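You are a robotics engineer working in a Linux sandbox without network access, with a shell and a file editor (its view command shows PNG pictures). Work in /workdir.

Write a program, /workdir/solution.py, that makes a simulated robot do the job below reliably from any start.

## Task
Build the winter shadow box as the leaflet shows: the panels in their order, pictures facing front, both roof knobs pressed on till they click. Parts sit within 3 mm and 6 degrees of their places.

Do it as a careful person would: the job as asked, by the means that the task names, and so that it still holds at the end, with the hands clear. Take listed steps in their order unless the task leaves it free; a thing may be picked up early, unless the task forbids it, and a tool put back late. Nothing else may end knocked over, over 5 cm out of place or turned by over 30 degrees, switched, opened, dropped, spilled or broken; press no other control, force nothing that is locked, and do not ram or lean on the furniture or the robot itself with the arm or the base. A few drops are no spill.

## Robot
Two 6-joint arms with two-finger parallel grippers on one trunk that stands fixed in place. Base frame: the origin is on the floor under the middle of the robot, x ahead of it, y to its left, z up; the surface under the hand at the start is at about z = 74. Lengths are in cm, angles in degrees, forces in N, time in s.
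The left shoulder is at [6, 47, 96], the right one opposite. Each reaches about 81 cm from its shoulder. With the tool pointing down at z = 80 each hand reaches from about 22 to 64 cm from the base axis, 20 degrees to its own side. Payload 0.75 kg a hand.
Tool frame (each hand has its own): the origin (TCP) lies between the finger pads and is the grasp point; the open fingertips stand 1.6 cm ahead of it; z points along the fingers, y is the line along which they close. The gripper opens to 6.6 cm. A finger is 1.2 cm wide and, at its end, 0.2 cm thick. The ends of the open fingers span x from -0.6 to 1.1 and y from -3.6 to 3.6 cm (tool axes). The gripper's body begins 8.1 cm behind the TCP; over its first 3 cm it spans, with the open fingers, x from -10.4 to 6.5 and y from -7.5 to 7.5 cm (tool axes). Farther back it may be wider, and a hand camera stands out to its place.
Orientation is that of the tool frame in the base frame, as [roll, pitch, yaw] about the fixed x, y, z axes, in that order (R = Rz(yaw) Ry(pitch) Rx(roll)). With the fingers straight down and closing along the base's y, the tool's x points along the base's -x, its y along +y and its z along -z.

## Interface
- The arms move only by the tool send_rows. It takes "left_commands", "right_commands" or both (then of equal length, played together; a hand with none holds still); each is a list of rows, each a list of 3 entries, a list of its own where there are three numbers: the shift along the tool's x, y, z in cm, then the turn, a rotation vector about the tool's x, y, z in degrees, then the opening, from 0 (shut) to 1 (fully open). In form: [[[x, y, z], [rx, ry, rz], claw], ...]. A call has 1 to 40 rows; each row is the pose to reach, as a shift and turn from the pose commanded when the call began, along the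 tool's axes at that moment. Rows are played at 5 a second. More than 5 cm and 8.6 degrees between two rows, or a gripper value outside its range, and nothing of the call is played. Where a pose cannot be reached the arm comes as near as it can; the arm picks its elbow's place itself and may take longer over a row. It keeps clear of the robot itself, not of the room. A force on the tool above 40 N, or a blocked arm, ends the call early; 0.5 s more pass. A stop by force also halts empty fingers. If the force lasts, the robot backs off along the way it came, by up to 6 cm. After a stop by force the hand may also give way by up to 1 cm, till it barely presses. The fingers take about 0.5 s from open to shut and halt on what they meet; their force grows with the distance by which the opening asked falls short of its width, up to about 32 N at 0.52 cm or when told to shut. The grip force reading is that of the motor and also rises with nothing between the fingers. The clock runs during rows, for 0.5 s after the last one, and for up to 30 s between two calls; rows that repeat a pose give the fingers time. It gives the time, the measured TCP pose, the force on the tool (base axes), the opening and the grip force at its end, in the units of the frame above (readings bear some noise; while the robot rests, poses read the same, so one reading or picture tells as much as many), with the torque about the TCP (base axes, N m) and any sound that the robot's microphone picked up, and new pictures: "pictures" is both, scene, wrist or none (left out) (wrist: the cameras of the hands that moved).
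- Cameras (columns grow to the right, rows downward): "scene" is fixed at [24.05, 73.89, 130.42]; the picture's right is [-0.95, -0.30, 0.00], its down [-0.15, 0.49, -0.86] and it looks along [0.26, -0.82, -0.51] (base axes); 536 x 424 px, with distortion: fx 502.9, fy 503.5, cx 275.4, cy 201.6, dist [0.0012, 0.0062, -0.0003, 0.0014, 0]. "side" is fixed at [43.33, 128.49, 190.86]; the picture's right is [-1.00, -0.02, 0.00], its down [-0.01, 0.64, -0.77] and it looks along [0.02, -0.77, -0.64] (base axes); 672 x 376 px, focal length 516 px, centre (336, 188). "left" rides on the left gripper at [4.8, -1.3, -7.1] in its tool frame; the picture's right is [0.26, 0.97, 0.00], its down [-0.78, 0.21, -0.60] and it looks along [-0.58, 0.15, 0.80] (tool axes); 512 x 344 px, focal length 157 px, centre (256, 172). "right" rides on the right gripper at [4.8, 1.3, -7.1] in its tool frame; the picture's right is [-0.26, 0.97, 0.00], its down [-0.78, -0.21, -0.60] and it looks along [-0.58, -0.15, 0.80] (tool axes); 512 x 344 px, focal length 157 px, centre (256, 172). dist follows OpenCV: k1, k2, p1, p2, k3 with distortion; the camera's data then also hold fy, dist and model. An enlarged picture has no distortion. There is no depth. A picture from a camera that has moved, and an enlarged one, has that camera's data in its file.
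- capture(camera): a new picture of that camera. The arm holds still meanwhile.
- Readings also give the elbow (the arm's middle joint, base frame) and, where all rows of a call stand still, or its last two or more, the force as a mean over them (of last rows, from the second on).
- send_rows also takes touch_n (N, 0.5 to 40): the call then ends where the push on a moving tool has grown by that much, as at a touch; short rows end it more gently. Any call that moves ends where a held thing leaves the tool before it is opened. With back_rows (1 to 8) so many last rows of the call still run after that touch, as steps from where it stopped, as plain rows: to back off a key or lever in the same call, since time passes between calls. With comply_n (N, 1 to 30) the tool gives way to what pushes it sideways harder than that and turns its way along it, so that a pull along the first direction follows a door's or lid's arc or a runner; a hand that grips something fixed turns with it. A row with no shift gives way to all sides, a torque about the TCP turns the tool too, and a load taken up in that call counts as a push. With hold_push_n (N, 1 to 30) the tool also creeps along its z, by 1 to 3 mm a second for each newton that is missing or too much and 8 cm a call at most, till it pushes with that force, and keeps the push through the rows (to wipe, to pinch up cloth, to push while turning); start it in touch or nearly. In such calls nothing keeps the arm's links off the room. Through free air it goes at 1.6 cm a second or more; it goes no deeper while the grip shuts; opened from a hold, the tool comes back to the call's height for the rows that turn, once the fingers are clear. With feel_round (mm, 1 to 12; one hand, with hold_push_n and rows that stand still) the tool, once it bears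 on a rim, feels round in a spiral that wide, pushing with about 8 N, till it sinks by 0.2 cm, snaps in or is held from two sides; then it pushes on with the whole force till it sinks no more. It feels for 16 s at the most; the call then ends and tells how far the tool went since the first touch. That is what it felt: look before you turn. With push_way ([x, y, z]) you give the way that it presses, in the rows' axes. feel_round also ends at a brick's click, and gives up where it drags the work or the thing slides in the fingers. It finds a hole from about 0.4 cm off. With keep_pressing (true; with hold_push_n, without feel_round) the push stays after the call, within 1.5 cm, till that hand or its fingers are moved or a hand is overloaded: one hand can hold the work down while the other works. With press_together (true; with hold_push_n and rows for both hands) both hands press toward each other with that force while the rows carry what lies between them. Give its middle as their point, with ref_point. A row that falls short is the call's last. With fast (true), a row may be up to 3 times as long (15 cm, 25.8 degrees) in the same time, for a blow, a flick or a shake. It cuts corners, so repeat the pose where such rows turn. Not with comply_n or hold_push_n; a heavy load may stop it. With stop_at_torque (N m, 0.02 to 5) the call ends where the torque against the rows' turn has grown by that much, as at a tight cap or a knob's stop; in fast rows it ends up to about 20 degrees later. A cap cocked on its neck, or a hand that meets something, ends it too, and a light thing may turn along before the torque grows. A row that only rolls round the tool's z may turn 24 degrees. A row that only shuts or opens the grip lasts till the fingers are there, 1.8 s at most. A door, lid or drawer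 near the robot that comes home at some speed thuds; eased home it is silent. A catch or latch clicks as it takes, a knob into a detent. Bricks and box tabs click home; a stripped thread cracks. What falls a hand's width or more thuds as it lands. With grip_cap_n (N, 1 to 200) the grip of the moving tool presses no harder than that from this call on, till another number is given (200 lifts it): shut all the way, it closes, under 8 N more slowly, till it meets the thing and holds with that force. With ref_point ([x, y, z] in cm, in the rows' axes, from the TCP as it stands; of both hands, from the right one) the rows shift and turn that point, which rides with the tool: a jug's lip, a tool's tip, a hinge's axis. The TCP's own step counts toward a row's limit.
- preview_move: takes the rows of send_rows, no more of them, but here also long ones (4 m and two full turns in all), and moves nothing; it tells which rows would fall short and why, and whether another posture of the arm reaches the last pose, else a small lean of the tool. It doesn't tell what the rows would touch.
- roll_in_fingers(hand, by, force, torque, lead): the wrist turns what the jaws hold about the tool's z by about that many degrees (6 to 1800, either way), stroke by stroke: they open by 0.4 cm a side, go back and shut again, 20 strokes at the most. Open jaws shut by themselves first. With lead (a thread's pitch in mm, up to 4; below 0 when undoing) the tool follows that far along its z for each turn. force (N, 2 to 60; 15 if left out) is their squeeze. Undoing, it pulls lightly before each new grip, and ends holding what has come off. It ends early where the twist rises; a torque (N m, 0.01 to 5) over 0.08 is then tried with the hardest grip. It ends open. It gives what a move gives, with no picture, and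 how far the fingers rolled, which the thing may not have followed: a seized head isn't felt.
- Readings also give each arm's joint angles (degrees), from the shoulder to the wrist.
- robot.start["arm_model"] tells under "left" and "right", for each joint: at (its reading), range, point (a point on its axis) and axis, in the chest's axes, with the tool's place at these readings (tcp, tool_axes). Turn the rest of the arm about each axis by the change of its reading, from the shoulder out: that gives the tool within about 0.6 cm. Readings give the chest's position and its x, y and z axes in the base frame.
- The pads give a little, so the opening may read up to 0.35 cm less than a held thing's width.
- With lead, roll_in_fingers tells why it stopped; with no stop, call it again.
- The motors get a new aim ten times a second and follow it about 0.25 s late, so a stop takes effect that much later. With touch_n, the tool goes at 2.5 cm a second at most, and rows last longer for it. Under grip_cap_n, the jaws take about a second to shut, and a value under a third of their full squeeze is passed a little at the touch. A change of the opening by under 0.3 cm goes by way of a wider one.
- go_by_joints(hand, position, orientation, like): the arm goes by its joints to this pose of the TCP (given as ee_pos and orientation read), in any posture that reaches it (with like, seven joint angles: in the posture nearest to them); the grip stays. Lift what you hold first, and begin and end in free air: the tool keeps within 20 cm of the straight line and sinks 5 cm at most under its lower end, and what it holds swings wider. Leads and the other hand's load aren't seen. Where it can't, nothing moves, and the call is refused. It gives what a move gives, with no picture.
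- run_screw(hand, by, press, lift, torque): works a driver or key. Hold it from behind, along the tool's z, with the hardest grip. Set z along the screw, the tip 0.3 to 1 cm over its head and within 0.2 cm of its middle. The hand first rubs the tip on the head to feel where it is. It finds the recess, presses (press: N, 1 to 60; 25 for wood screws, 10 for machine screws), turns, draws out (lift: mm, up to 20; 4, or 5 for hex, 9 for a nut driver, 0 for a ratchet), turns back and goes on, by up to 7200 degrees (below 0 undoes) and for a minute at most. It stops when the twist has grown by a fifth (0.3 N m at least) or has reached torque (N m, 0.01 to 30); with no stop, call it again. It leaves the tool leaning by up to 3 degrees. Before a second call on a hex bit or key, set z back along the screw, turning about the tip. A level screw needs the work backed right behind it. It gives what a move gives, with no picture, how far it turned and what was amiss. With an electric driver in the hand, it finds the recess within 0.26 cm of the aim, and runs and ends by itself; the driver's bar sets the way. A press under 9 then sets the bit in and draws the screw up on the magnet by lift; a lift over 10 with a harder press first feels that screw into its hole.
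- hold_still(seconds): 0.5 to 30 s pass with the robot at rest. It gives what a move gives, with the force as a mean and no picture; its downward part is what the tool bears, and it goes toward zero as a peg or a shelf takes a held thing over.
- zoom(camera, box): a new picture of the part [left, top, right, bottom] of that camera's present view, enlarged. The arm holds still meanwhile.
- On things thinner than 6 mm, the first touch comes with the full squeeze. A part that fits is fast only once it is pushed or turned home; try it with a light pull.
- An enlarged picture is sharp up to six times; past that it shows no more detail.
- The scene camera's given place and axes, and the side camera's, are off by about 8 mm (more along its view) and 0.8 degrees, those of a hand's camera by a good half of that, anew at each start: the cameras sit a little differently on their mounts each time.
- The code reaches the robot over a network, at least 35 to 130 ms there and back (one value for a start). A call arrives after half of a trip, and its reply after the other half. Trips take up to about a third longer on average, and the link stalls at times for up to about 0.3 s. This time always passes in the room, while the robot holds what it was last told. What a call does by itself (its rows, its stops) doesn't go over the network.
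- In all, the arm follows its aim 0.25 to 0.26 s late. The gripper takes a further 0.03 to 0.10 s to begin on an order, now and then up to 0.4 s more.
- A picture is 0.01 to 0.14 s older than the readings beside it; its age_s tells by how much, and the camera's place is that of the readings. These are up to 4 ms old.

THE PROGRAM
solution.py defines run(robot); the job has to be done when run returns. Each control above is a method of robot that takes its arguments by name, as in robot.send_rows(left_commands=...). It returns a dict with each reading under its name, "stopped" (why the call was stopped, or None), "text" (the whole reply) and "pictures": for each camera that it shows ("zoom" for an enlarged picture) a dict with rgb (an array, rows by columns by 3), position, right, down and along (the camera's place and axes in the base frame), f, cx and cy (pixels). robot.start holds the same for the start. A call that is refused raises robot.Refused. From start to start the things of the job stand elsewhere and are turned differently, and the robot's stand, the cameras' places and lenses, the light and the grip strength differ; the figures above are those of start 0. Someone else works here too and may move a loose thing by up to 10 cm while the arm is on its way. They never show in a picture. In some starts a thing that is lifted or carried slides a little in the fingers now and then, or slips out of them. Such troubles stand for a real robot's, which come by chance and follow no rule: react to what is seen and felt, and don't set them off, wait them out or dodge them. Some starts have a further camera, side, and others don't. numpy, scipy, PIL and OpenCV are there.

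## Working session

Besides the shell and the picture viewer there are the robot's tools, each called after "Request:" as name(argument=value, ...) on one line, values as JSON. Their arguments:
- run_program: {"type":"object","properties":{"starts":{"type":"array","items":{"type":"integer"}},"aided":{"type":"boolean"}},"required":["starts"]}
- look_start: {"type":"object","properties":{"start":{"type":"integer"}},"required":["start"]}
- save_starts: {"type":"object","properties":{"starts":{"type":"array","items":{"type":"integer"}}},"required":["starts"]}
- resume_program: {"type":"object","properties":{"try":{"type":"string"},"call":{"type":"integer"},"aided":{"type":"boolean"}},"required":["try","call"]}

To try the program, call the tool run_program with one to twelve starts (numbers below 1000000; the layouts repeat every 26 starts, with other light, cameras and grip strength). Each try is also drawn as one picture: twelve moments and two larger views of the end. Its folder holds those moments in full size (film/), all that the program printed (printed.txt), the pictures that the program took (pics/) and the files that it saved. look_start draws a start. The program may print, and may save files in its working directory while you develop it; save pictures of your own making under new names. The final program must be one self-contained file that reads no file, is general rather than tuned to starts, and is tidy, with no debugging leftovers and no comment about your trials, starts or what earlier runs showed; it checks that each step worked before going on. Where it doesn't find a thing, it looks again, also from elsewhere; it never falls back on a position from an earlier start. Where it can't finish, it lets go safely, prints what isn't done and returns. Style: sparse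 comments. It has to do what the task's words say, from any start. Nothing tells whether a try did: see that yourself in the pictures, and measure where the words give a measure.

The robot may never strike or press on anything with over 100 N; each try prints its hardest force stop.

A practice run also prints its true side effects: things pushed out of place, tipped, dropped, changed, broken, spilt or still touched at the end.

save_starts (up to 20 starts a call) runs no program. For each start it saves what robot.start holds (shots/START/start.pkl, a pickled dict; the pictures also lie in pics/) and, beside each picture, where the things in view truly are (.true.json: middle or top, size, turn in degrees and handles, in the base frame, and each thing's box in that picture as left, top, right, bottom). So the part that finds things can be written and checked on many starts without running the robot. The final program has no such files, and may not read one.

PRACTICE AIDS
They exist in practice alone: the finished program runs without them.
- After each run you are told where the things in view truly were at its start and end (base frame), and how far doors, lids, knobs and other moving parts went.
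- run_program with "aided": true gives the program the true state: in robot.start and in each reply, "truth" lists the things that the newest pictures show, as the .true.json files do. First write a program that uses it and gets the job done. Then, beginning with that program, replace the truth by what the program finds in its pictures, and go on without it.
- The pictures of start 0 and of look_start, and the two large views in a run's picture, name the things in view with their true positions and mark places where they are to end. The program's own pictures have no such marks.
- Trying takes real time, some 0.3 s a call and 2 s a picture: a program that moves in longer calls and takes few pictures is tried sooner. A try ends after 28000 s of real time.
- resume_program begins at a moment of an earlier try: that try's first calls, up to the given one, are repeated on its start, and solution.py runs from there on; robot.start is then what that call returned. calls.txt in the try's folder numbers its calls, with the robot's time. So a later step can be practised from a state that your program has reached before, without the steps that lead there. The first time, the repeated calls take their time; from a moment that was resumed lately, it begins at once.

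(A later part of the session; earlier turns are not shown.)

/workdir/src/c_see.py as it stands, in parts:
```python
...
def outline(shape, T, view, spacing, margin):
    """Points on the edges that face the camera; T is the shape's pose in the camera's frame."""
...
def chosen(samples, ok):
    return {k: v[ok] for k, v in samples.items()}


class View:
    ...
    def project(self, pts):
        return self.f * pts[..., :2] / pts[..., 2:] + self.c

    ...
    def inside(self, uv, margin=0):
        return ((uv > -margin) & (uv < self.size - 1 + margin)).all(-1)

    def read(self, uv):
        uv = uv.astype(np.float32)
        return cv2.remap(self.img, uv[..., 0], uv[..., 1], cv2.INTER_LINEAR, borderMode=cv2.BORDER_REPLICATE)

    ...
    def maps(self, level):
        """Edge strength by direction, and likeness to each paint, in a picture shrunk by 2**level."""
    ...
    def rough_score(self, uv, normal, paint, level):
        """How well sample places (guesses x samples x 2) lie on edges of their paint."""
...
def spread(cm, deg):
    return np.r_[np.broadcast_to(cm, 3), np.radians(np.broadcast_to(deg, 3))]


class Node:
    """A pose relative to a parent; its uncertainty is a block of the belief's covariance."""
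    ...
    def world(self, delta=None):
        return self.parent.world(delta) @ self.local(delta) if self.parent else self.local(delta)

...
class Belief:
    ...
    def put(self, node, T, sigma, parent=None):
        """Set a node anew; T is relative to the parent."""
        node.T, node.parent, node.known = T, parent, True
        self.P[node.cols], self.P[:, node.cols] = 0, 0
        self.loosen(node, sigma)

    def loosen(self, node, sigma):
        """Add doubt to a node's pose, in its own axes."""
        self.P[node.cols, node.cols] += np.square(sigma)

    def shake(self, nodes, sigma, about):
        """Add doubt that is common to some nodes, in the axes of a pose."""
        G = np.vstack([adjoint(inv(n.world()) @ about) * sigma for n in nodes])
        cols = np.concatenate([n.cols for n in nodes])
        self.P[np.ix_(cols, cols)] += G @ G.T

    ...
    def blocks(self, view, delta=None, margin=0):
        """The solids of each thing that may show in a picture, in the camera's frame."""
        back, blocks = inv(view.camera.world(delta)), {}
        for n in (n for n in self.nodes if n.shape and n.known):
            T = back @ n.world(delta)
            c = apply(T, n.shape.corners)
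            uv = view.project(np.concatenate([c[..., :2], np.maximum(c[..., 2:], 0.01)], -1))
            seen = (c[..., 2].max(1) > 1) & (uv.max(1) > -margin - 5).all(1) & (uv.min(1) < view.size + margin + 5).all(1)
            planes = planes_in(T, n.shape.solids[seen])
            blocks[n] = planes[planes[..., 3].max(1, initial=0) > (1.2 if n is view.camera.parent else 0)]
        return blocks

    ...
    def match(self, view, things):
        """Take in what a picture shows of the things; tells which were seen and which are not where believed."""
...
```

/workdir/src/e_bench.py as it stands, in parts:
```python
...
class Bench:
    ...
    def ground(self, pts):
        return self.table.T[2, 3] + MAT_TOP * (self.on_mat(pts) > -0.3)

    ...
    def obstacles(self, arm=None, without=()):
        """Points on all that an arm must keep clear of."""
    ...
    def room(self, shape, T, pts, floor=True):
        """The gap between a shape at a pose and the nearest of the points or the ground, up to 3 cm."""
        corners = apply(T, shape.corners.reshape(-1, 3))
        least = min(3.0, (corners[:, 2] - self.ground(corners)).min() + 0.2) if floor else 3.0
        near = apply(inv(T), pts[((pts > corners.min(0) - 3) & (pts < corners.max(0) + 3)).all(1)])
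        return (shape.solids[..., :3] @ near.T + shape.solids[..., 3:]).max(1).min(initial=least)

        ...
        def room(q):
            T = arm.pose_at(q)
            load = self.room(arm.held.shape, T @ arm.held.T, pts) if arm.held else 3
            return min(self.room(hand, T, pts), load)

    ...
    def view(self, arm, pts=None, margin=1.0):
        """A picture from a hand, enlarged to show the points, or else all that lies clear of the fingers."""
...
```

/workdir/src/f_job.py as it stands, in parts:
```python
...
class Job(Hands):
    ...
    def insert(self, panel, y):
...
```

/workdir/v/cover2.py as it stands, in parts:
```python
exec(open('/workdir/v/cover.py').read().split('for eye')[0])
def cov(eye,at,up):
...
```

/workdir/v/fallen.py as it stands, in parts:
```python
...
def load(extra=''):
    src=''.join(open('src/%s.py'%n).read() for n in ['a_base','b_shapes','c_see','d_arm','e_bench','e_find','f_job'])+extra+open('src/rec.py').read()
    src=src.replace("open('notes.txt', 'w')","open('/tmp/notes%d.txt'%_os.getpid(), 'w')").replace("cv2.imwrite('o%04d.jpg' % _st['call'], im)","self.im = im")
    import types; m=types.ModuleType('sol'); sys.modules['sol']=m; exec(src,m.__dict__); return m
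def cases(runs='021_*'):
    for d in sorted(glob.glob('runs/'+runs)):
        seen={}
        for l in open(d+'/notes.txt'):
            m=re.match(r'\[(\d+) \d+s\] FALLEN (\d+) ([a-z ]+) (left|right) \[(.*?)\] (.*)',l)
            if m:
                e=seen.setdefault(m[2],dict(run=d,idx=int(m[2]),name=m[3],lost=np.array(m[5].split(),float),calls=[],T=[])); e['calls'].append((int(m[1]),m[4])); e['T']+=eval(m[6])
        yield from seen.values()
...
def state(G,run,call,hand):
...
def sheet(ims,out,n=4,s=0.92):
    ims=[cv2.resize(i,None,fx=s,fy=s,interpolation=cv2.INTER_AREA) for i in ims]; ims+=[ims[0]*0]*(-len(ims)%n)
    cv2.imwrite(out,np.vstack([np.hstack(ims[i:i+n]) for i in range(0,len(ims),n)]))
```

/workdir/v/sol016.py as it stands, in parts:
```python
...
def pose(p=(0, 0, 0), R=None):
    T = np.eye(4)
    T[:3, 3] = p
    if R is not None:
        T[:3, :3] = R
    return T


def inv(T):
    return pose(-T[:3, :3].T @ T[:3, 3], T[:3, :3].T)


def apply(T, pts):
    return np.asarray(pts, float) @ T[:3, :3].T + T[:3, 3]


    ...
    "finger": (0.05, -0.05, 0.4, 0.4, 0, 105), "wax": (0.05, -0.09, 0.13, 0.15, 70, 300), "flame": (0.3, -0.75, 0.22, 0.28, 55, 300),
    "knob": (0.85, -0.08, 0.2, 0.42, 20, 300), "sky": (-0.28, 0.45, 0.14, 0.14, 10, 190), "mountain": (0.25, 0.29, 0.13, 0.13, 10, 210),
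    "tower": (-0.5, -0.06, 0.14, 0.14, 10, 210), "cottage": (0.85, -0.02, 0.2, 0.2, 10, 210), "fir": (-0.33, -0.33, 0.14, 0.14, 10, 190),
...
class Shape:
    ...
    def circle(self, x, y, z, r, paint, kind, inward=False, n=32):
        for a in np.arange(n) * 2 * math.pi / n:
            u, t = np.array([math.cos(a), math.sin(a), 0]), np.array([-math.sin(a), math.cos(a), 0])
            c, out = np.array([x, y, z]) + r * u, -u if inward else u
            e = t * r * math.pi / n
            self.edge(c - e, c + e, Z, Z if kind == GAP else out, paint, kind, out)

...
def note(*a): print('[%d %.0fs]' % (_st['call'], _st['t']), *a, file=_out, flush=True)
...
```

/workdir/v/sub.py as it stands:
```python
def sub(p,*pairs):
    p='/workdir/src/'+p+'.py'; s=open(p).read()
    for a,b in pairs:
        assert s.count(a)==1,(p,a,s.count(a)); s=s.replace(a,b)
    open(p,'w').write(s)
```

View /tmp/p.png

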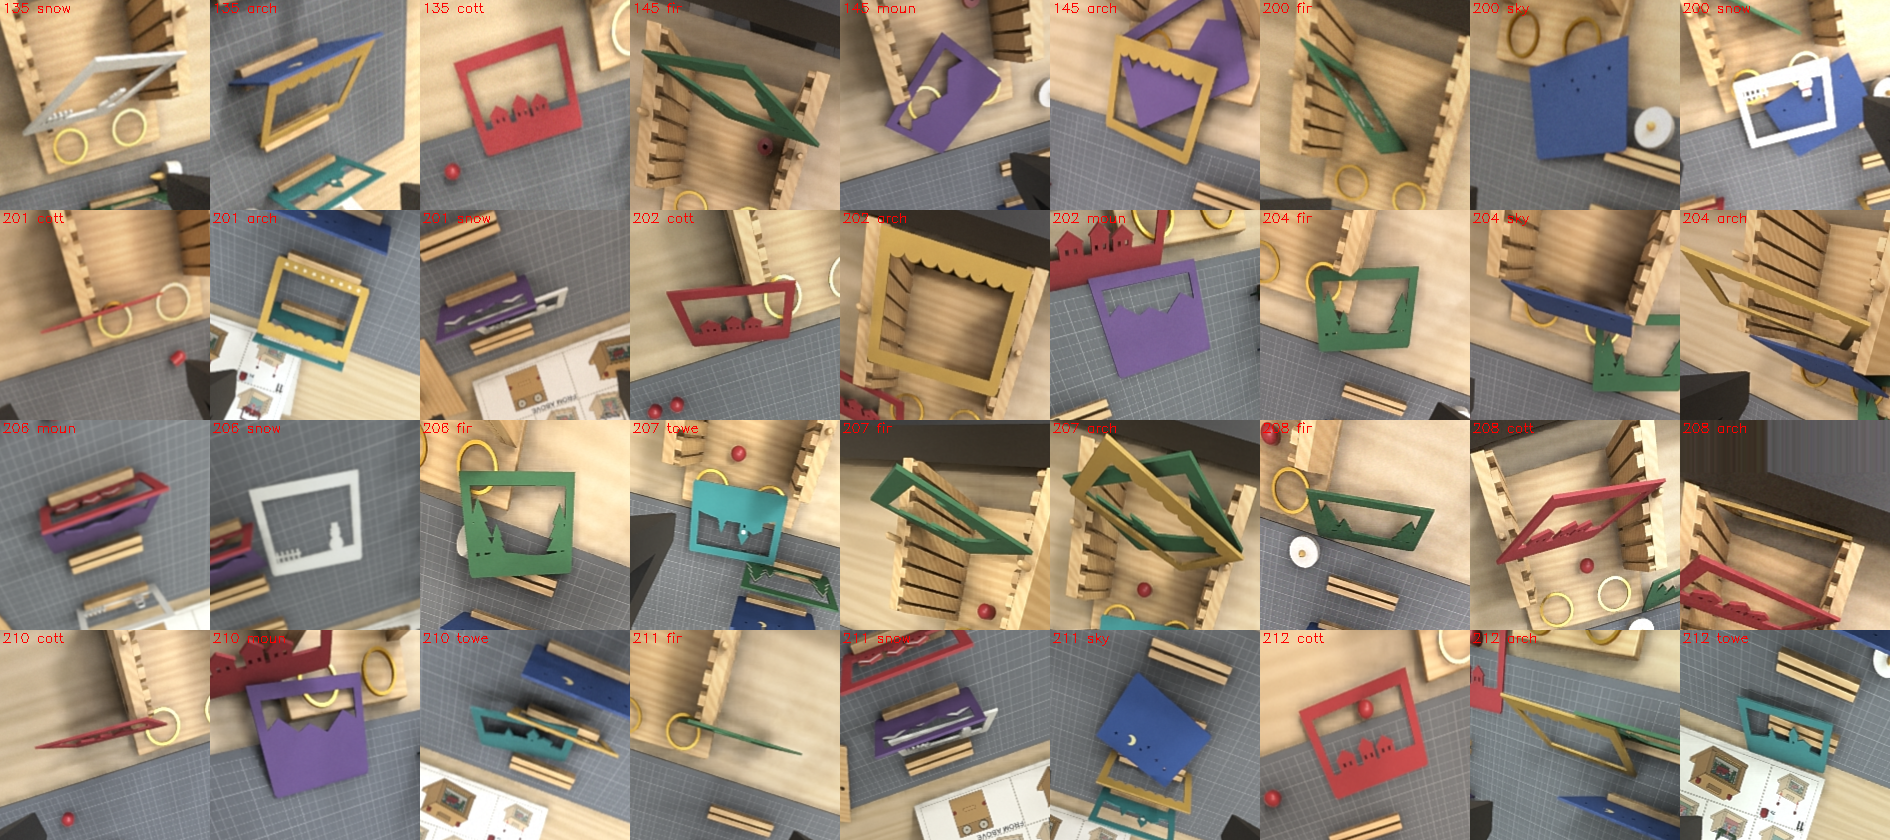

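```bash
cd /workdir && cat > src/x_fall.py <<'EOF'

def tumbles(self, view, thing, near, yaw, level, sigma, count):
    back, pitch, skin = inv(view.camera.world()), 0.27 * 2 ** level, thing.shape.skin
    middle, size = (skin.min(0) + skin.max(0)) / 2, np.linalg.norm(np.ptp(skin, axis=0)) / 2
    pts = self.obstacles(None, [thing])
    spots = np.moveaxis(np.mgrid[-18:18:pitch, -18:18:pitch, 0.9:19:1 + size / 3], 0, -1).reshape(-1, 3) + (*near[:2], self.table.T[2, 3])
    P = apply(back, spots)
    paint = view.maps(level)[1][int(thing.shape.edges[0, 15])]
    paint = cv2.blur(paint, (int(1.4 * size * view.f / np.median(P[:, 2]) / 2 ** level),) * 2)
    u, v = np.clip(view.project(P) / 2 ** level + 1, 0, np.array(paint.shape[::-1]) - 1).astype(int).T
    ok = view.inside(view.project(P)) & (paint[v, u] > 0.05 * (8 / size) ** 0.8)
    spots = spots[ok]
    spots = spots[np.minimum(spatial.cKDTree(pts).query(spots)[0], spots[:, 2] - self.ground(spots)) < size]
    spots, found = self.belief.rng.permutation(spots), []
    if not len(spots): return []
    mid = spots.mean(0)
    note('spots', len(spots))
    self.nsp = len(spots)
    for i in range(count):
        R = Rotation.from_euler("ZYX", self.belief.rng.normal((yaw, 0, 0), sigma), degrees=True).as_matrix()
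        S = outline(thing.shape, back @ pose(mid, R) @ pose(-middle), view, 2 ** level + 1, 300)
        if len(S["uv"]) < 8: continue
        S = chosen(S, np.unique(np.linspace(0, len(S["uv"]) - 1, 48).astype(int)))
        some = spots if len(spots) < 2000 else spots[self.belief.rng.integers(len(spots), size=2000)]
        uv = view.project(S["pts"].astype(np.float32) + ((some - mid) @ back[:3, :3].T)[:, None].astype(np.float32))
        score = view.rough_score(uv, S["normal"], S["paint"], level).mean(1)
        found += [(score[j], pose(some[j], R) @ pose(-middle)) for j in np.argsort(-score)[:3]]
    best = []
    for score, T in sorted(found, key=lambda f: -f[0])[:400]:
        if len(best) < 12 and self.room(thing.shape, T, pts) > -1.5 and all(np.abs(apply(T, skin[::9]) - apply(B, skin[::9])).max() > 2.5 * pitch + size / 8 for B in best):
            best.append(T)
    return best

def spot(self, view, thing, near, yaw):
    level, sigma, count = (2, (35, 18, 70), 1500) if thing in self.panels else (2, (90, 12, 12), 800) if thing is self.roof else (0, (180, 0, 70), 200)
    middle = thing.shape.skin.mean(0)
    def suppose(T):
        self.belief.put(thing, inv(self.table.T) @ T, 0, self.table)
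        self.belief.shake([thing], spread((0.2 * 2 ** level + 0.2,) * 2 + (1.5,), 6 if level else 15), pose(apply(T, middle)))
    fits = []
    for T in tumbles(self, view, thing, near, yaw, level, sigma, count):
        suppose(T)
        fit = self.belief.fit(view, [thing])
        if fit:
            W = thing.world(fit["root"] @ fit["z"])
            fits.append((fit["merit"], fit["share"][0], fit["count"][0], self.room(thing.shape, W, self.obstacles(None, [thing])), T, W, self.belief.im))
    return sorted(fits, key=lambda f: -f[0])
EOF
cat > /tmp/a.py <<'EOF'
import sys,time; sys.path.insert(0,'/workdir/v')
from fallen import *
G=load(open('src/x_fall.py').read()); ims=[]; np.set_printoptions(precision=1,suppress=True)
for e in [e for e in cases() if sys.argv[1] in e['name']][int(sys.argv[2])::2]:
    c,h=e['calls'][0]; job,arm,v=state(G,e['run'],c,h); th=job.things[e['idx']]; t0=time.time()
    F=G.spot(job,v,th,e['lost'],-90)
    s=e['run'][-3:]+' '+e['name'][:4]+' %.0fs %d'%(time.time()-t0,getattr(job,'nsp',0)); im=np.ascontiguousarray(v.rgb[...,::-1]); mid=e['lost']
    for f in F[:2]:
        m=G.apply(f[5],(0,0,th.shape.skin[:,2].max()/2)); err=min([np.linalg.norm(m-t[0]) for t in e['T']],default=-1)
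        s+=' | m%.0f s%.2f n%d r%.1f e%.1f'%(*f[:4],err)
    if F: im=F[0][6]; mid=G.apply(F[0][5],th.shape.skin.mean(0))
    print(s)
    u=v.project(G.apply(G.inv(arm.camera.world()),mid)); im=cv2.getRectSubPix(im,(210,210),tuple(map(float,u))); cv2.putText(im,s[:8],(2,12),0,.45,(0,0,255),1); ims.append(im)
sheet(ims,'/tmp/p%s.png'%sys.argv[2],9,1.0)
EOF
export OMP_NUM_THREADS=1 OPENBLAS_NUM_THREADS=1; python3 /tmp/a.py panel 0 > /tmp/o0 & python3 /tmp/a.py panel 1 > /tmp/o1; wait; cat /tmp/o0 /tmp/o1; python3 -c "
import cv2,numpy as np; cv2.imwrite('/tmp/p.png',np.vstack([cv2.imread('/tmp/p%d.png'%i) for i in (0,1)]))"
```

```text
135 snow 7s 3992 | m13 s0.65 n55 r-2.1 e17.1 | m8 s0.57 n57 r-2.2 e19.7
135 cott 6s 1361 | m52 s0.94 n84 r0.1 e0.9 | m44 s0.92 n84 r0.2 e0.9
145 moun 8s 2113 | m24 s0.76 n65 r-0.3 e0.5 | m21 s0.76 n65 r-0.3 e0.6
200 fir  6s 1202 | m16 s0.66 n78 r0.4 e3.1 | m12 s0.81 n26 r-0.2 e3.8
200 snow 8s 3857 | m10 s0.74 n42 r0.7 e14.8 | m9 s0.69 n53 r3.0 e17.7
201 arch 9s 2466 | m15 s0.67 n68 r-0.1 e2.5 | m10 s0.86 n22 r-0.1 e5.7
202 cott 8s 1519 | m36 s0.90 n65 r0.1 e0.4 | m33 s0.89 n66 r0.1 e0.4
202 moun 9s 2100 | m29 s0.68 n81 r0.4 e0.6 | m24 s0.65 n81 r0.2 e0.6
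204 sky  6s 1073 | m22 s0.80 n58 r0.0 e0.5 | m22 s0.81 n58 r-0.0 e0.5
206 moun 9s 2256 | m14 s0.55 n67 r0.4 e7.3 | m4 s0.37 n67 r0.2 e3.4
206 fir  9s 2365 | m48 s0.93 n85 r0.1 e0.6 | m46 s0.94 n86 r0.1 e0.6
207 fir  8s 2752 | m13 s0.62 n81 r-0.1 e4.1 | m12 s0.59 n80 r-0.1 e3.4
208 fir  6s 1290 | m41 s0.95 n65 r-0.4 e0.3 | m36 s0.95 n65 r-0.4 e0.3
208 arch 9s 3185 | m24 s0.78 n63 r-0.1 e2.8 | m22 s0.78 n70 r0.0 e4.0
210 moun 9s 2662 | m14 s0.49 n86 r0.1 e0.3 | m5 s0.48 n87 r0.5 e1.0
211 fir  6s 1071 | m22 s0.82 n51 r-0.2 e0.3 | m20 s0.85 n44 r-0.2 e2.0
211 sky  8s 1800 | m30 s0.95 n53 r0.1 e0.4 | m29 s0.95 n50 r-0.1 e0.4
212 arch 9s 3025 | m29 s0.76 n66 r-0.1 e0.4 | m28 s0.74 n66 r-0.2 e0.5
135 arch 8s 3206 | m17 s0.95 n28 r-0.1 e1.4 | m16 s0.94 n30 r-0.1 e0.9
145 fir  6s 1389 | m7 s0.55 n61 r-0.1 e6.0 | m6 s0.52 n36 r-1.5 e10.8
145 arch 8s 2890 | m46 s0.94 n78 r0.1 e0.6 | m42 s0.93 n78 r0.1 e0.6
200 sky  7s 1294 | m44 s0.89 n80 r0.0 e0.3 | m38 s0.89 n80 r-0.0 e0.3
201 cott 7s 1622 | m18 s0.85 n36 r-0.8 e2.8 | m18 s0.70 n52 r-0.1 e1.6
201 snow 8s 3506 | m12 s0.82 n38 r1.8 e6.8 | m10 s0.73 n40 r1.3 e11.5
202 arch 8s 3649 | m14 s0.72 n64 r-0.1 e5.2 | m13 s0.60 n102 r-0.1 e1.3
204 fir  7s 1495 | m31 s0.89 n67 r0.0 e0.4 | m31 s0.90 n67 r-0.0 e0.3
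204 arch 9s 3567 | m29 s0.81 n89 r0.1 e0.3 | m21 s0.80 n58 r-0.1 e9.9
206 snow 8s 3758 | m49 s0.96 n76 r0.3 e0.6 | m48 s0.96 n76 r0.3 e0.6
207 towe 8s 1744 | m36 s0.92 n64 r0.0 e0.2 | m35 s0.92 n65 r-0.1 e0.2
207 arch 9s 3033 | m25 s0.83 n65 r-0.1 e5.9 | m22 s0.71 n90 r-0.1 e1.0
208 cott 8s 1759 | m34 s0.95 n77 r-0.1 e0.5 | m18 s0.94 n74 r-0.1 e0.5
210 cott 8s 1726 | m30 s0.94 n55 r-0.6 e0.7 | m21 s0.95 n48 r-1.6 e1.8
210 towe 9s 2288 | m8 s0.69 n38 r-0.1 e0.4 | m7 s0.64 n38 r-0.1 e1.0
211 snow 9s 3604 | m10 s0.74 n48 r-0.4 e16.0 | m10 s0.70 n41 r-0.8 e9.8
212 cott 7s 1671 | m52 s0.97 n82 r0.0 e0.6 | m50 s0.97 n82 r0.2 e0.6
212 towe 9s 2439 | m26 s0.83 n57 r-0.1 e0.7 | m26 s0.83 n57 r-0.1 e0.7
```

View /tmp/p.png

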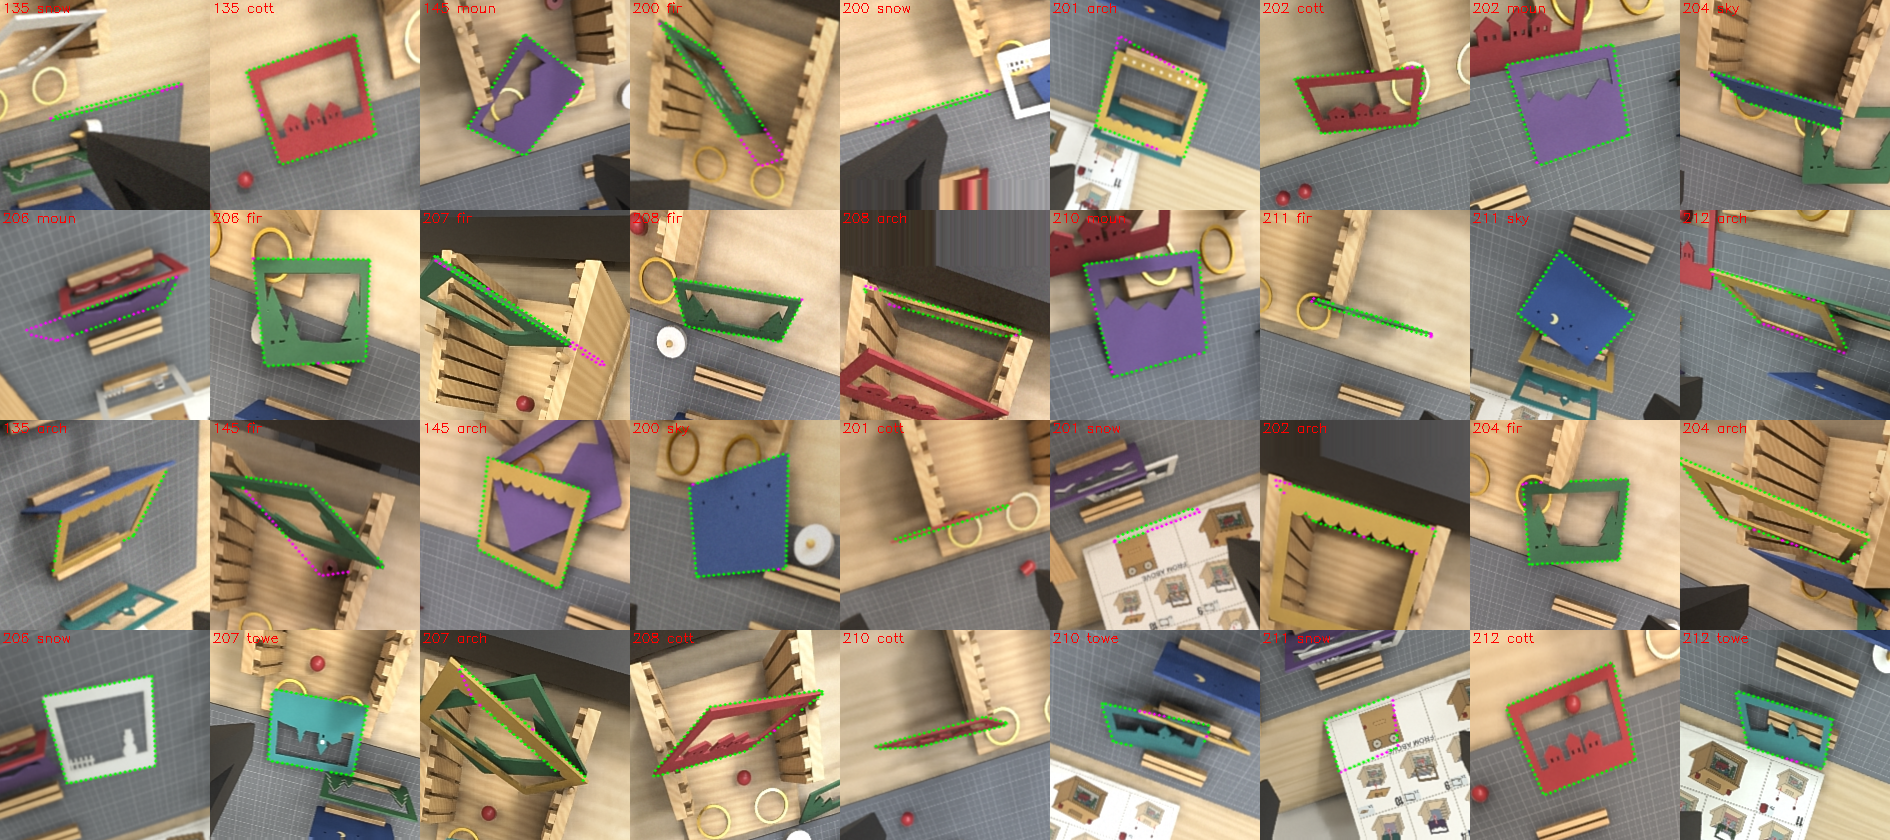

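```bash
cd /workdir && cat > src/x_fall.py <<'EOF'

def frozen(view):
    """The picture, with its camera left where it now is."""
    eye = Node(view.camera.name, np.zeros(0, int))
    eye.T, eye.basis = view.camera.world(), np.zeros((6, 0))
    view.camera = eye
    return view

def tumbles(self, views, thing, near, yaw, level, sigma, count):
    skin, pitch, rng = thing.shape.skin, 0.27 * 2 ** level, self.belief.rng
    middle, size = (skin.min(0) + skin.max(0)) / 2, np.linalg.norm(np.ptp(skin, axis=0)) / 2
    pts = self.obstacles(None, [thing])
    spots = rng.uniform((-20, -20, 0.2), (20, 20, 18), (int(60000 / pitch ** 2), 3)) + (*near[:2], self.table.T[2, 3])
    painted = 0
    for view in views:
        P = apply(inv(view.camera.world()), spots)
        paint = cv2.blur(view.maps(level)[1][int(thing.shape.edges[0, 15])], (int(1.4 * size * view.f / np.median(P[:, 2]) / 2 ** level),) * 2)
        u, v = np.clip(view.project(P) / 2 ** level + 1, 0, np.array(paint.shape[::-1]) - 1).astype(int).T
        painted = painted + view.inside(view.project(P)) * (paint[v, u] > 0.3 / size ** 0.8)
    spots = spots[painted >= 2]
    spots = spots[np.minimum(spatial.cKDTree(pts).query(spots, distance_upper_bound=size)[0], spots[:, 2] - self.ground(spots)) < size]
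    self.nsp = len(spots)
    if not len(spots): return []

    def scored(R, spots):
        score = 0
        for view in views:
            back = inv(view.camera.world())
            S = outline(thing.shape, back @ pose(spots[0], R) @ pose(-middle), view, 2 ** level + 1, 400)
            S = chosen(S, np.unique(np.linspace(0, len(S["uv"]) - 1, 40 if len(S["uv"]) else 0).astype(int)))
            uv = view.project(S["pts"].astype(np.float32) + ((spots - spots[0]) @ back[:3, :3].T)[:, None].astype(np.float32))
            score = score + view.rough_score(uv, S["normal"], S["paint"], level).sum(1)
        return score.max(), spots[score.argmax()], R

    def leading(found, count, cm):
        best = []
        for score, spot, R in sorted(found, key=lambda f: -f[0]):
            T = pose(spot, R) @ pose(-middle)
            if len(best) < count and all(np.abs(apply(T - pose(s, r) @ pose(-middle), skin[::9])).max() > cm for _, s, r in best) and self.room(thing.shape, T, pts) > -1.5:
                best.append((score, spot, R))
        return best

    found = [scored(R, rng.choice(spots, 700)) for R in Rotation.from_euler("ZYX", rng.normal((yaw, 0, 0), sigma, (count, 3)), degrees=True).as_matrix()]
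    for keep, cm in ((60, 1.3), (25, 0.8), (12, 0.5)):
        found = leading(found, keep, 2 * pitch)
        found += [scored(R @ cv2.Rodrigues(rng.normal(size=3) * cm * pitch / size)[0], spot + rng.normal(size=(80, 3)) * cm * pitch) for _, spot, R in found for _ in range(10)]
    return [pose(spot, R) @ pose(-middle) for _, spot, R in leading(found, 6, 2 * pitch)]

def spot(self, views, thing, near, yaw):
    level, sigma, count = (2, (35, 25, 70), 1500) if thing in self.panels else (2, (90, 15, 15), 1000) if thing is self.roof else (0, (180, 0, 70), 400)
    middle = thing.shape.skin.mean(0)
    fits = []
    for T in tumbles(self, views, thing, near, yaw, level, sigma, count):
        self.belief.put(thing, inv(self.table.T) @ T, 0, self.table)
        self.belief.shake([thing], spread(0.15 * 2 ** level + 0.15, 5 if level else 15), pose(apply(T, middle)))
        ims = []
        for view in views * 2:
            self.belief.loosen(thing, spread(0.08, 0.3))
            self.belief.match(view, [thing])
        F = []
        for view in views:
            self.belief.loosen(thing, spread(0.08, 0.3))
            F.append(self.belief.fit(view, [thing]) or {"merit": 0, "share": [0], "count": [0]}); ims.append(self.belief.im)
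        fits.append((sum(f["merit"] for f in F), np.array([f["share"][0] for f in F]), np.array([f["count"][0] for f in F]), self.room(thing.shape, thing.world(), self.obstacles(None, [thing])), T, thing.world(), ims))
    return sorted(fits, key=lambda f: -f[0])
EOF
cat > v/fa.py <<'EOF'
import sys,time; sys.path.insert(0,'/workdir/v')
from fallen import *
G=load(open('src/x_fall.py').read()); ims=[]; np.set_printoptions(precision=2,suppress=True); res={}
for e in [e for e in cases() if sys.argv[1] in e['name']][int(sys.argv[2])::2]:
    V=[]
    for c,h in e['calls']:
        job,arm,v=state(G,e['run'],c,h); V.append(G.frozen(v))
    th=job.things[e['idx']]; t0=time.time()
    F=G.spot(job,V,th,e['lost'],-90)
    s=e['run'][-3:]+' '+e['name'][:4]+' %.0fs %d'%(time.time()-t0,getattr(job,'nsp',0)); v=V[0]; im=np.ascontiguousarray(v.rgb[...,::-1]); mid=e['lost']
    for f in F[:2]:
        m=G.apply(f[5],(0,0,th.shape.skin[:,2].max()/2)); err,tilt=min([(np.linalg.norm(m-t[0]),t[2]) for t in e['T']],default=(-1,0))
        s+=' | m%.0f %s r%.1f e%.1f'%(f[0],f[1],f[3],err)+(' t%.0f/%d'%(np.degrees(np.arccos(f[5][2,2])),tilt) if f is F[0] else '')
    if F: im=F[0][6][0]; mid=G.apply(F[0][5],th.shape.skin.mean(0)); res[e['run'],e['idx']]=F[0][5]
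    print(s.replace('0.','.'))
    u=v.project(G.apply(G.inv(v.camera.world()),mid)); k=210 if th.shape.skin[:,0].max()>3 else 70
    im=cv2.resize(cv2.getRectSubPix(im,(k,k),tuple(map(float,u))),(210,210)); cv2.putText(im,s[:8],(2,12),0,.45,(0,0,255),1); ims.append(im)
sheet(ims,'/tmp/p%s.png'%sys.argv[2],9,1.0); pickle.dump(res,open('/tmp/res_%s%s.pkl'%tuple(sys.argv[1:3]),'wb'))
EOF
cat > v/fa.sh <<'EOF'
export OMP_NUM_THREADS=1 OPENBLAS_NUM_THREADS=1; python3 v/fa.py $1 0 > /tmp/o0 & python3 v/fa.py $1 1 > /tmp/o1; wait; cat /tmp/o0 /tmp/o1; python3 -c "
import cv2,numpy as np; cv2.imwrite('/tmp/p.png',np.vstack([cv2.imread('/tmp/p%d.png'%i) for i in (0,1)]))"
EOF
sh v/fa.sh panel
```

```text
135 snow 12s 31993 | m25 [.65 .53 .53] r-.3 e19.9 t15/46 | m24 [.66 .53 .54] r-1.2 e2.5
135 cott 9s 9490 | m153 [.93 .92 .95] r.1 e.9 t84/95 | m153 [.92 .93 .95] r.1 e.9
145 moun 8s 16504 | m91 [.76 .73 .87] r-.2 e.5 t104/76 | m91 [.75 .72 .87] r-.2 e.5
200 fir  11s 8863 | m76 [.81 .77 .78] r-.1 e.4 t90/90 | m42 [.64 .56 .45] r.1 e2.2
200 snow 12s 29896 | m121 [.9  .91 .98] r.5 e.3 t83/97 | m12 [.62 .42 .66] r.7 e16.5
201 arch 7s 17645 | m57 [.9 .9] r.0 e.6 t132/47 | m56 [.91 .9 ] r.0 e.6
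202 cott 10s 11324 | m93 [.89 .94 .  ] r.1 e.4 t138/42 | m93 [.89 .94 .  ] r.1 e.4
202 moun 7s 13578 | m30 [.69 .  ] r.4 e.5 t90/90 | m29 [.69 .  ] r.1 e.6
204 sky  11s 7471 | m64 [.78 .78 .  ] r.0 e.3 t20/20 | m64 [.78 .78 .  ] r.0 e.3
206 moun 7s 13018 | m10 [.69 .  ] r-.0 e.6 t148/33 | m10 [.67 .  ] r-1.4 e1.7
206 fir  9s 16735 | m102 [.94 .9  .  ] r.1 e.6 t96/95 | m101 [.94 .89 .  ] r.1 e.6
207 fir  8s 13794 | m81 [.9 .7] r-.0 e.1 t33/34 | m44 [.84 .59] r-.1 e2.2
208 fir  9s 9067 | m131 [.95 .95 .91] r-.4 e.3 t150/31 | m131 [.95 .95 .91] r-.4 e.3
208 arch 11s 26209 | m67 [.84 .73 .84] r.1 e.2 t167/13 | m66 [.85 .73 .82] r.1 e.2
210 moun 6s 19134 | m36 [.49 .58] r.2 e.2 t79/79 | m36 [.49 .58] r.1 e.2
211 fir  12s 6714 | m83 [.86 .95 .54] r-.0 e.2 t16/16 | m79 [.85 .95 .55] r-.3 e.5
211 sky  10s 13278 | m94 [.95 .95 .94] r-.1 e.3 t90/90 | m94 [.95 .95 .94] r-.1 e.3
212 arch 8s 18942 | m60 [.79 .81] r-.1 e.4 t159/22 | m58 [.76 .81] r-.1 e.4
135 arch 7s 21762 | m42 [.93 .91] r-.1 e.9 t133/47 | m41 [.92 .91] r-.1 e.9
145 fir  12s 9560 | m125 [.77 .8  .86] r.1 e.4 t43/43 | m125 [.77 .82 .86] r.2 e.4
145 arch 6s 15730 | m89 [.92 .95] r.1 e.5 t76/76 | m89 [.92 .95] r.1 e.5
200 sky  6s 7599 | m90 [.88 .87] r.0 e.3 t86/85 | m90 [.88 .86] r.0 e.3
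201 cott 10s 11209 | m74 [.78 .73 .71] r-.0 e.4 t9/9 | m74 [.8  .72 .73] r.0 e.6
201 snow 10s 27905 | m19 [.67 .67 .43] r-1.1 e16.2 t50/38 | m19 [.71 .63 .47] r1.2 e1.3
202 arch 11s 28808 | m102 [.76 .76 .9 ] r.1 e.4 t90/90 | m102 [.75 .76 .9 ] r.1 e.4
204 fir  9s 10433 | m89 [.92 .92 .  ] r-.1 e.3 t85/85 | m89 [.92 .92 .  ] r-.1 e.3
204 arch 7s 27702 | m34 [.81 .  ] r.0 e.3 t40/39 | m20 [.76 .  ] r.0 e.9
206 snow 11s 29824 | m142 [.95 .91 .98] r.2 e.6 t90/90 | m141 [.96 .91 .98] r.2 e.6
207 towe 9s 13306 | m120 [.92 .92 .93] r.0 e.2 t90/91 | m120 [.92 .92 .93] r-.0 e.2
207 arch 12s 25505 | m123 [.88 .86 .84] r-.1 e.1 t35/35 | m32 [.85 .8  .49] r-.1 e1.4
208 cott 12s 12119 | m144 [.92 .92 .95] r-.1 e.2 t39/39 | m24 [.59 .12 .88] r-.1 e2.9
210 cott 11s 11341 | m97 [.93 .96 .63] r-.0 e.2 t24/24 | m97 [.93 .96 .63] r-.0 e.2
210 towe 11s 12577 | m35 [.67 .64 .64] r-.1 e.4 t129/50 | m34 [.64 .62 .64] r-.1 e.4
211 snow 13s 28868 | m23 [.65 .65 .57] r-1.6 e1.9 t38/38 | m20 [.58 .67 .47] r1.9 e12.4
212 cott 7s 8508 | m109 [.97 .97] r.1 e.5 t90/90 | m109 [.97 .97] r.1 e.5
212 towe 10s 14613 | m81 [.82 .83 .77] r-.0 e.7 t69/70 | m80 [.82 .83 .77] r-.0 e.7
```

```bash
cd /workdir && python3 - <<'EOF'
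exec(open('v/sub.py').read())
sub('c_see',("> (1.2 if n is view.camera.parent else 0)]","> 1.2]"))
sub('b_shapes',('"mountain": (0.25, 0.29, 0.13, 0.13, 10, 210)','"mountain": (0.26, 0.36, 0.13, 0.18, 10, 210)'))
EOF
sh v/fa.sh roof; sh v/fa.sh light; cp /tmp/p.png /tmp/q.png;  sh v/fa.sh knob
```

```text
135 roof 6s 30267 | m212 [.96 .97] r-.1 e1.2 t8/8 | m212 [.96 .97] r-.1 e1.2
200 roof 6s 29064 | m159 [.86 .83] r.1 e.4 t0/0 | m159 [.86 .82] r.1 e.4
202 roof 6s 29652 | m208 [.92 .95] r-.0 e.5 t6/6 | m208 [.92 .95] r-.0 e.5
206 roof 6s 29342 | m191 [.92 .9 ] r.2 e.8 t8/8 | m191 [.92 .9 ] r.2 e.8
208 roof 6s 28640 | m200 [.97 .95] r.2 e.4 t1/0 | m200 [.97 .95] r.2 e.4
211 roof 9s 32821 | m246 [.93 .95 .88] r.1 e.2 t7/7 | m246 [.93 .95 .88] r.1 e.2
145 roof 10s 34053 | m270 [.88 .8  .73] r.1 e.6 t14/14 | m269 [.88 .8  .72] r.1 e.6
201 roof 6s 28497 | m134 [.82 .81] r.2 e.6 t1/0 | m134 [.82 .81] r.2 e.6
204 roof 6s 30944 | m165 [.91 .89] r-.0 e.6 t4/4 | m165 [.91 .89] r-.0 e.6
207 roof 6s 30615 | m145 [.84 .84] r.2 e.3 t0/0 | m145 [.84 .84] r.2 e.3
210 roof 11s 33755 | m214 [.79 .89 .82] r.0 e.2 t39/39 | m75 [.45 .59 .46] r.2 e2.2
212 roof 6s 32058 | m196 [.93 .97] r.2 e.5 t6/6 | m196 [.93 .97] r.2 e.5
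135 tea  8s 211191 | m39 [.97 .8  .75] r.1 e1.0 t92/91 | m28 [.72 .75 .56] r.2 e1.8
145 tea  7s 210717 | m46 [.95 .85 .85] r.2 e.3 t1/0 | m46 [.95 .86 .84] r.2 e.3
200 tea  8s 219178 | m46 [.95 .91 .82] r.3 e.4 t1/0 | m45 [.95 .9  .83] r.3 e.4
201 tea  6s 207443 | m24 [.81 .73] r.2 e.3 t93/91 | m23 [.89 .91] r-.7 e.4
202 tea  6s 217061 | m36 [.95 .88] r.3 e.3 t1/0 | m36 [.95 .88] r.3 e.3
204 tea  5s 127961 | m37 [.97 .97] r.2 e.5 t2/0 | m37 [.98 .98] r.2 e.5
206 tea  5s 197894 | m33 [.92 .88] r.2 e.7 t1/0 | m33 [.91 .89] r.2 e.7
208 tea  5s 226863 | m31 [.91 .88] r.3 e.3 t1/0 | m31 [.93 .86] r.3 e.3
210 tea  6s 211514 | m21 [.94 .98] r-.7 e.4 t2/0 | m21 [.88 .98] r-.7 e.4
211 tea  6s 239517 | m21 [.88 .92] r-.6 e.5 t3/0 | m21 [.82 .92] r-.6 e.5
212 tea  6s 242432 | m31 [.93 .95] r.2 e.6 t1/0 | m31 [.94 .95] r.2 e.6
135 tea  7s 235241 | m43 [.89 .89 .92] r.2 e.9 t3/0 | m42 [.91 .86 .91] r.2 e.9
145 tea  5s 153803 | m34 [.94 .89] r-.1 e.6 t30/30 | m31 [.95 .83] r.2 e.5
200 tea  8s 194511 | m53 [.95 .87 .73] r.3 e.2 t2/0 | m53 [.95 .87 .7 ] r.3 e.2
201 tea  5s 195108 | m34 [.95 .88] r.4 e.5 t2/0 | m34 [.95 .88] r.4 e.5
202 tea  5s 149521 | m26 [.95 .8 ] r-.2 e.3 t8/0 | m26 [.94 .81] r-.1 e.3
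206 tea  8s 227798 | m36 [.77 .88 .79] r.0 e.5 t135/133 | m36 [.79 .87 .8 ] r-.0 e.5
207 tea  5s 169916 | m32 [.97 .83] r.3 e.4 t1/0 | m31 [.97 .8 ] r.3 e.4
208 tea  7s 201029 | m38 [.86 .91 .8 ] r.2 e.3 t4/0 | m37 [.87 .92 .8 ] r.2 e.3
210 tea  5s 112603 | m28 [.92 .78] r.1 e.5 t4/0 | m27 [.92 .78] r.2 e.5
211 tea  5s 129474 | m36 [.94 .96] r.1 e.3 t10/12 | m35 [.93 .96] r.1 e.3
212 tea  7s 195827 | m46 [.87 .88 .92] r.1 e.5 t39/39 | m34 [.8  .76 .82] r-.3 e2.1
135 knob 4s 16337 | m14 [.96 .93] r.1 e1.2 t4/0 | m14 [.92 .91] r.1 e1.2
145 knob 1s 0
200 knob 4s 17675 | m14 [.95 .94] r-.1 e.6 t3/0 | m13 [.95 .93] r-.1 e.6
201 knob 6s 12551 | m20 [.95 .93 .92] r.1 e.5 t88/90 | m19 [.95 .91 .92] r.2 e.5
202 knob 3s 17695 | m0 [0 0] r-.4 e.4 t1/0 | m0 [0 0] r-.4 e.5
204 knob 5s 20471 | m14 [.96 .96] r-.3 e.7 t5/0 | m14 [.96 .97] r-.2 e.6
206 knob 5s 14985 | m14 [.94 .94] r.1 e.5 t3/0 | m12 [.93 .79] r.3 e.6
207 knob 7s 1204 | m13 [.98 .94 .  ] r-.0 e.2 t6/0 | m13 [.97 .93 .  ] r.0 e.2
208 knob 5s 453 | m13 [.93 .94] r.0 e.4 t4/0 | m13 [.93 .93] r-.4 e.7
210 knob 5s 6027 | m13 [.94 .93] r.1 e.1 t4/0 | m13 [.93 .94] r.0 e.2
211 knob 6s 793 | m7 [.88 .   .9 ] r-.1 e.4 t10/0 | m6 [.88 .   .9 ] r.0 e.2
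212 knob 4s 8514 | m10 [.86 .86] r-.6 e.5 t3/0 | m9 [.87 .86] r-.6 e.5
135 knob 5s 4954 | m14 [.93 .93] r.1 e1.1 t6/0 | m14 [.94 .93] r-.3 e1.2
145 knob 5s 18811 | m13 [.95 .94] r.1 e.8 t4/0 | m13 [.95 .93] r.1 e.8
200 knob 5s 17201 | m14 [.93 .95] r.2 e.3 t2/0 | m14 [.94 .94] r.1 e.3
201 knob 7s 7299 | m20 [.87 .92 .95] r.1 e.6 t88/90 | m18 [.96 .92 .86] r.0 e.7
202 knob 6s 11155 | m19 [.93 .95 .94] r.1 e.4 t5/0 | m18 [.87 .93 .93] r.1 e.4
206 knob 3s 16937 | m14 [.95 .91] r.1 e.5 t2/0 | m14 [.94 .91] r-.3 e.7
207 knob 4s 432 | m7 [.   .97] r-.2 e.4 t46/0 | m5 [.   .98] r-.3 e.6
208 knob 4s 500 | m7 [.93 .  ] r-.2 e.4 t45/0 | m7 [.92 .  ] r-.1 e.4
210 knob 1s 0
211 knob 3s 17087 | m0 [0 0] r-.3 e.4 t3/0 | m0 [0 0] r-.4 e.5
212 knob 4s 21843 | m0 [0 0 0] r-.4 e.7 t179/0 | m0 [0 0 0] r-.3 e.5
```

```bash
cd /workdir && cat > /tmp/a.py <<'EOF'
import sys; sys.path.insert(0,'/workdir/v')
from fallen import *
G=load(); res={**pickle.load(open('/tmp/res_panel0.pkl','rb')),**pickle.load(open('/tmp/res_panel1.pkl','rb'))}; ims=[]
want={('135','cott'),('202','moun'),('206','fir '),('207','towe'),('206','snow'),('202','arch'),('211','sky '),('200','sky ')}
for e in cases():
    if (e['run'][-3:],e['name'][:4]) in want:
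        c,h=e['calls'][0]; job,arm,v=state(G,e['run'],c,h); W=res[e['run'],e['idx']]
        z,x=np.mgrid[10.5:-0.5:-1/32,-7:7:1/32]; P=G.apply(G.inv(arm.camera.world())@W,np.stack([x,0*x,z],-1))
        im=np.ascontiguousarray(v.read(v.project(P))[...,::-1]).clip(0,255).astype(np.uint8)
        for i in range(-6,7):
            for j in range(11): cv2.circle(im,(int((i+7)*32),int((10.5-j)*32)),1,(0,0,0),-1)
        cv2.putText(im,e['name']+' '+str(W[:3,0].round(1)),(2,12),0,.45,(0,0,255),1); ims.append(im)
sheet(ims,'/tmp/p.png',4,1.0)
EOF
python3 /tmp/a.py
```

```text
(no output)
```

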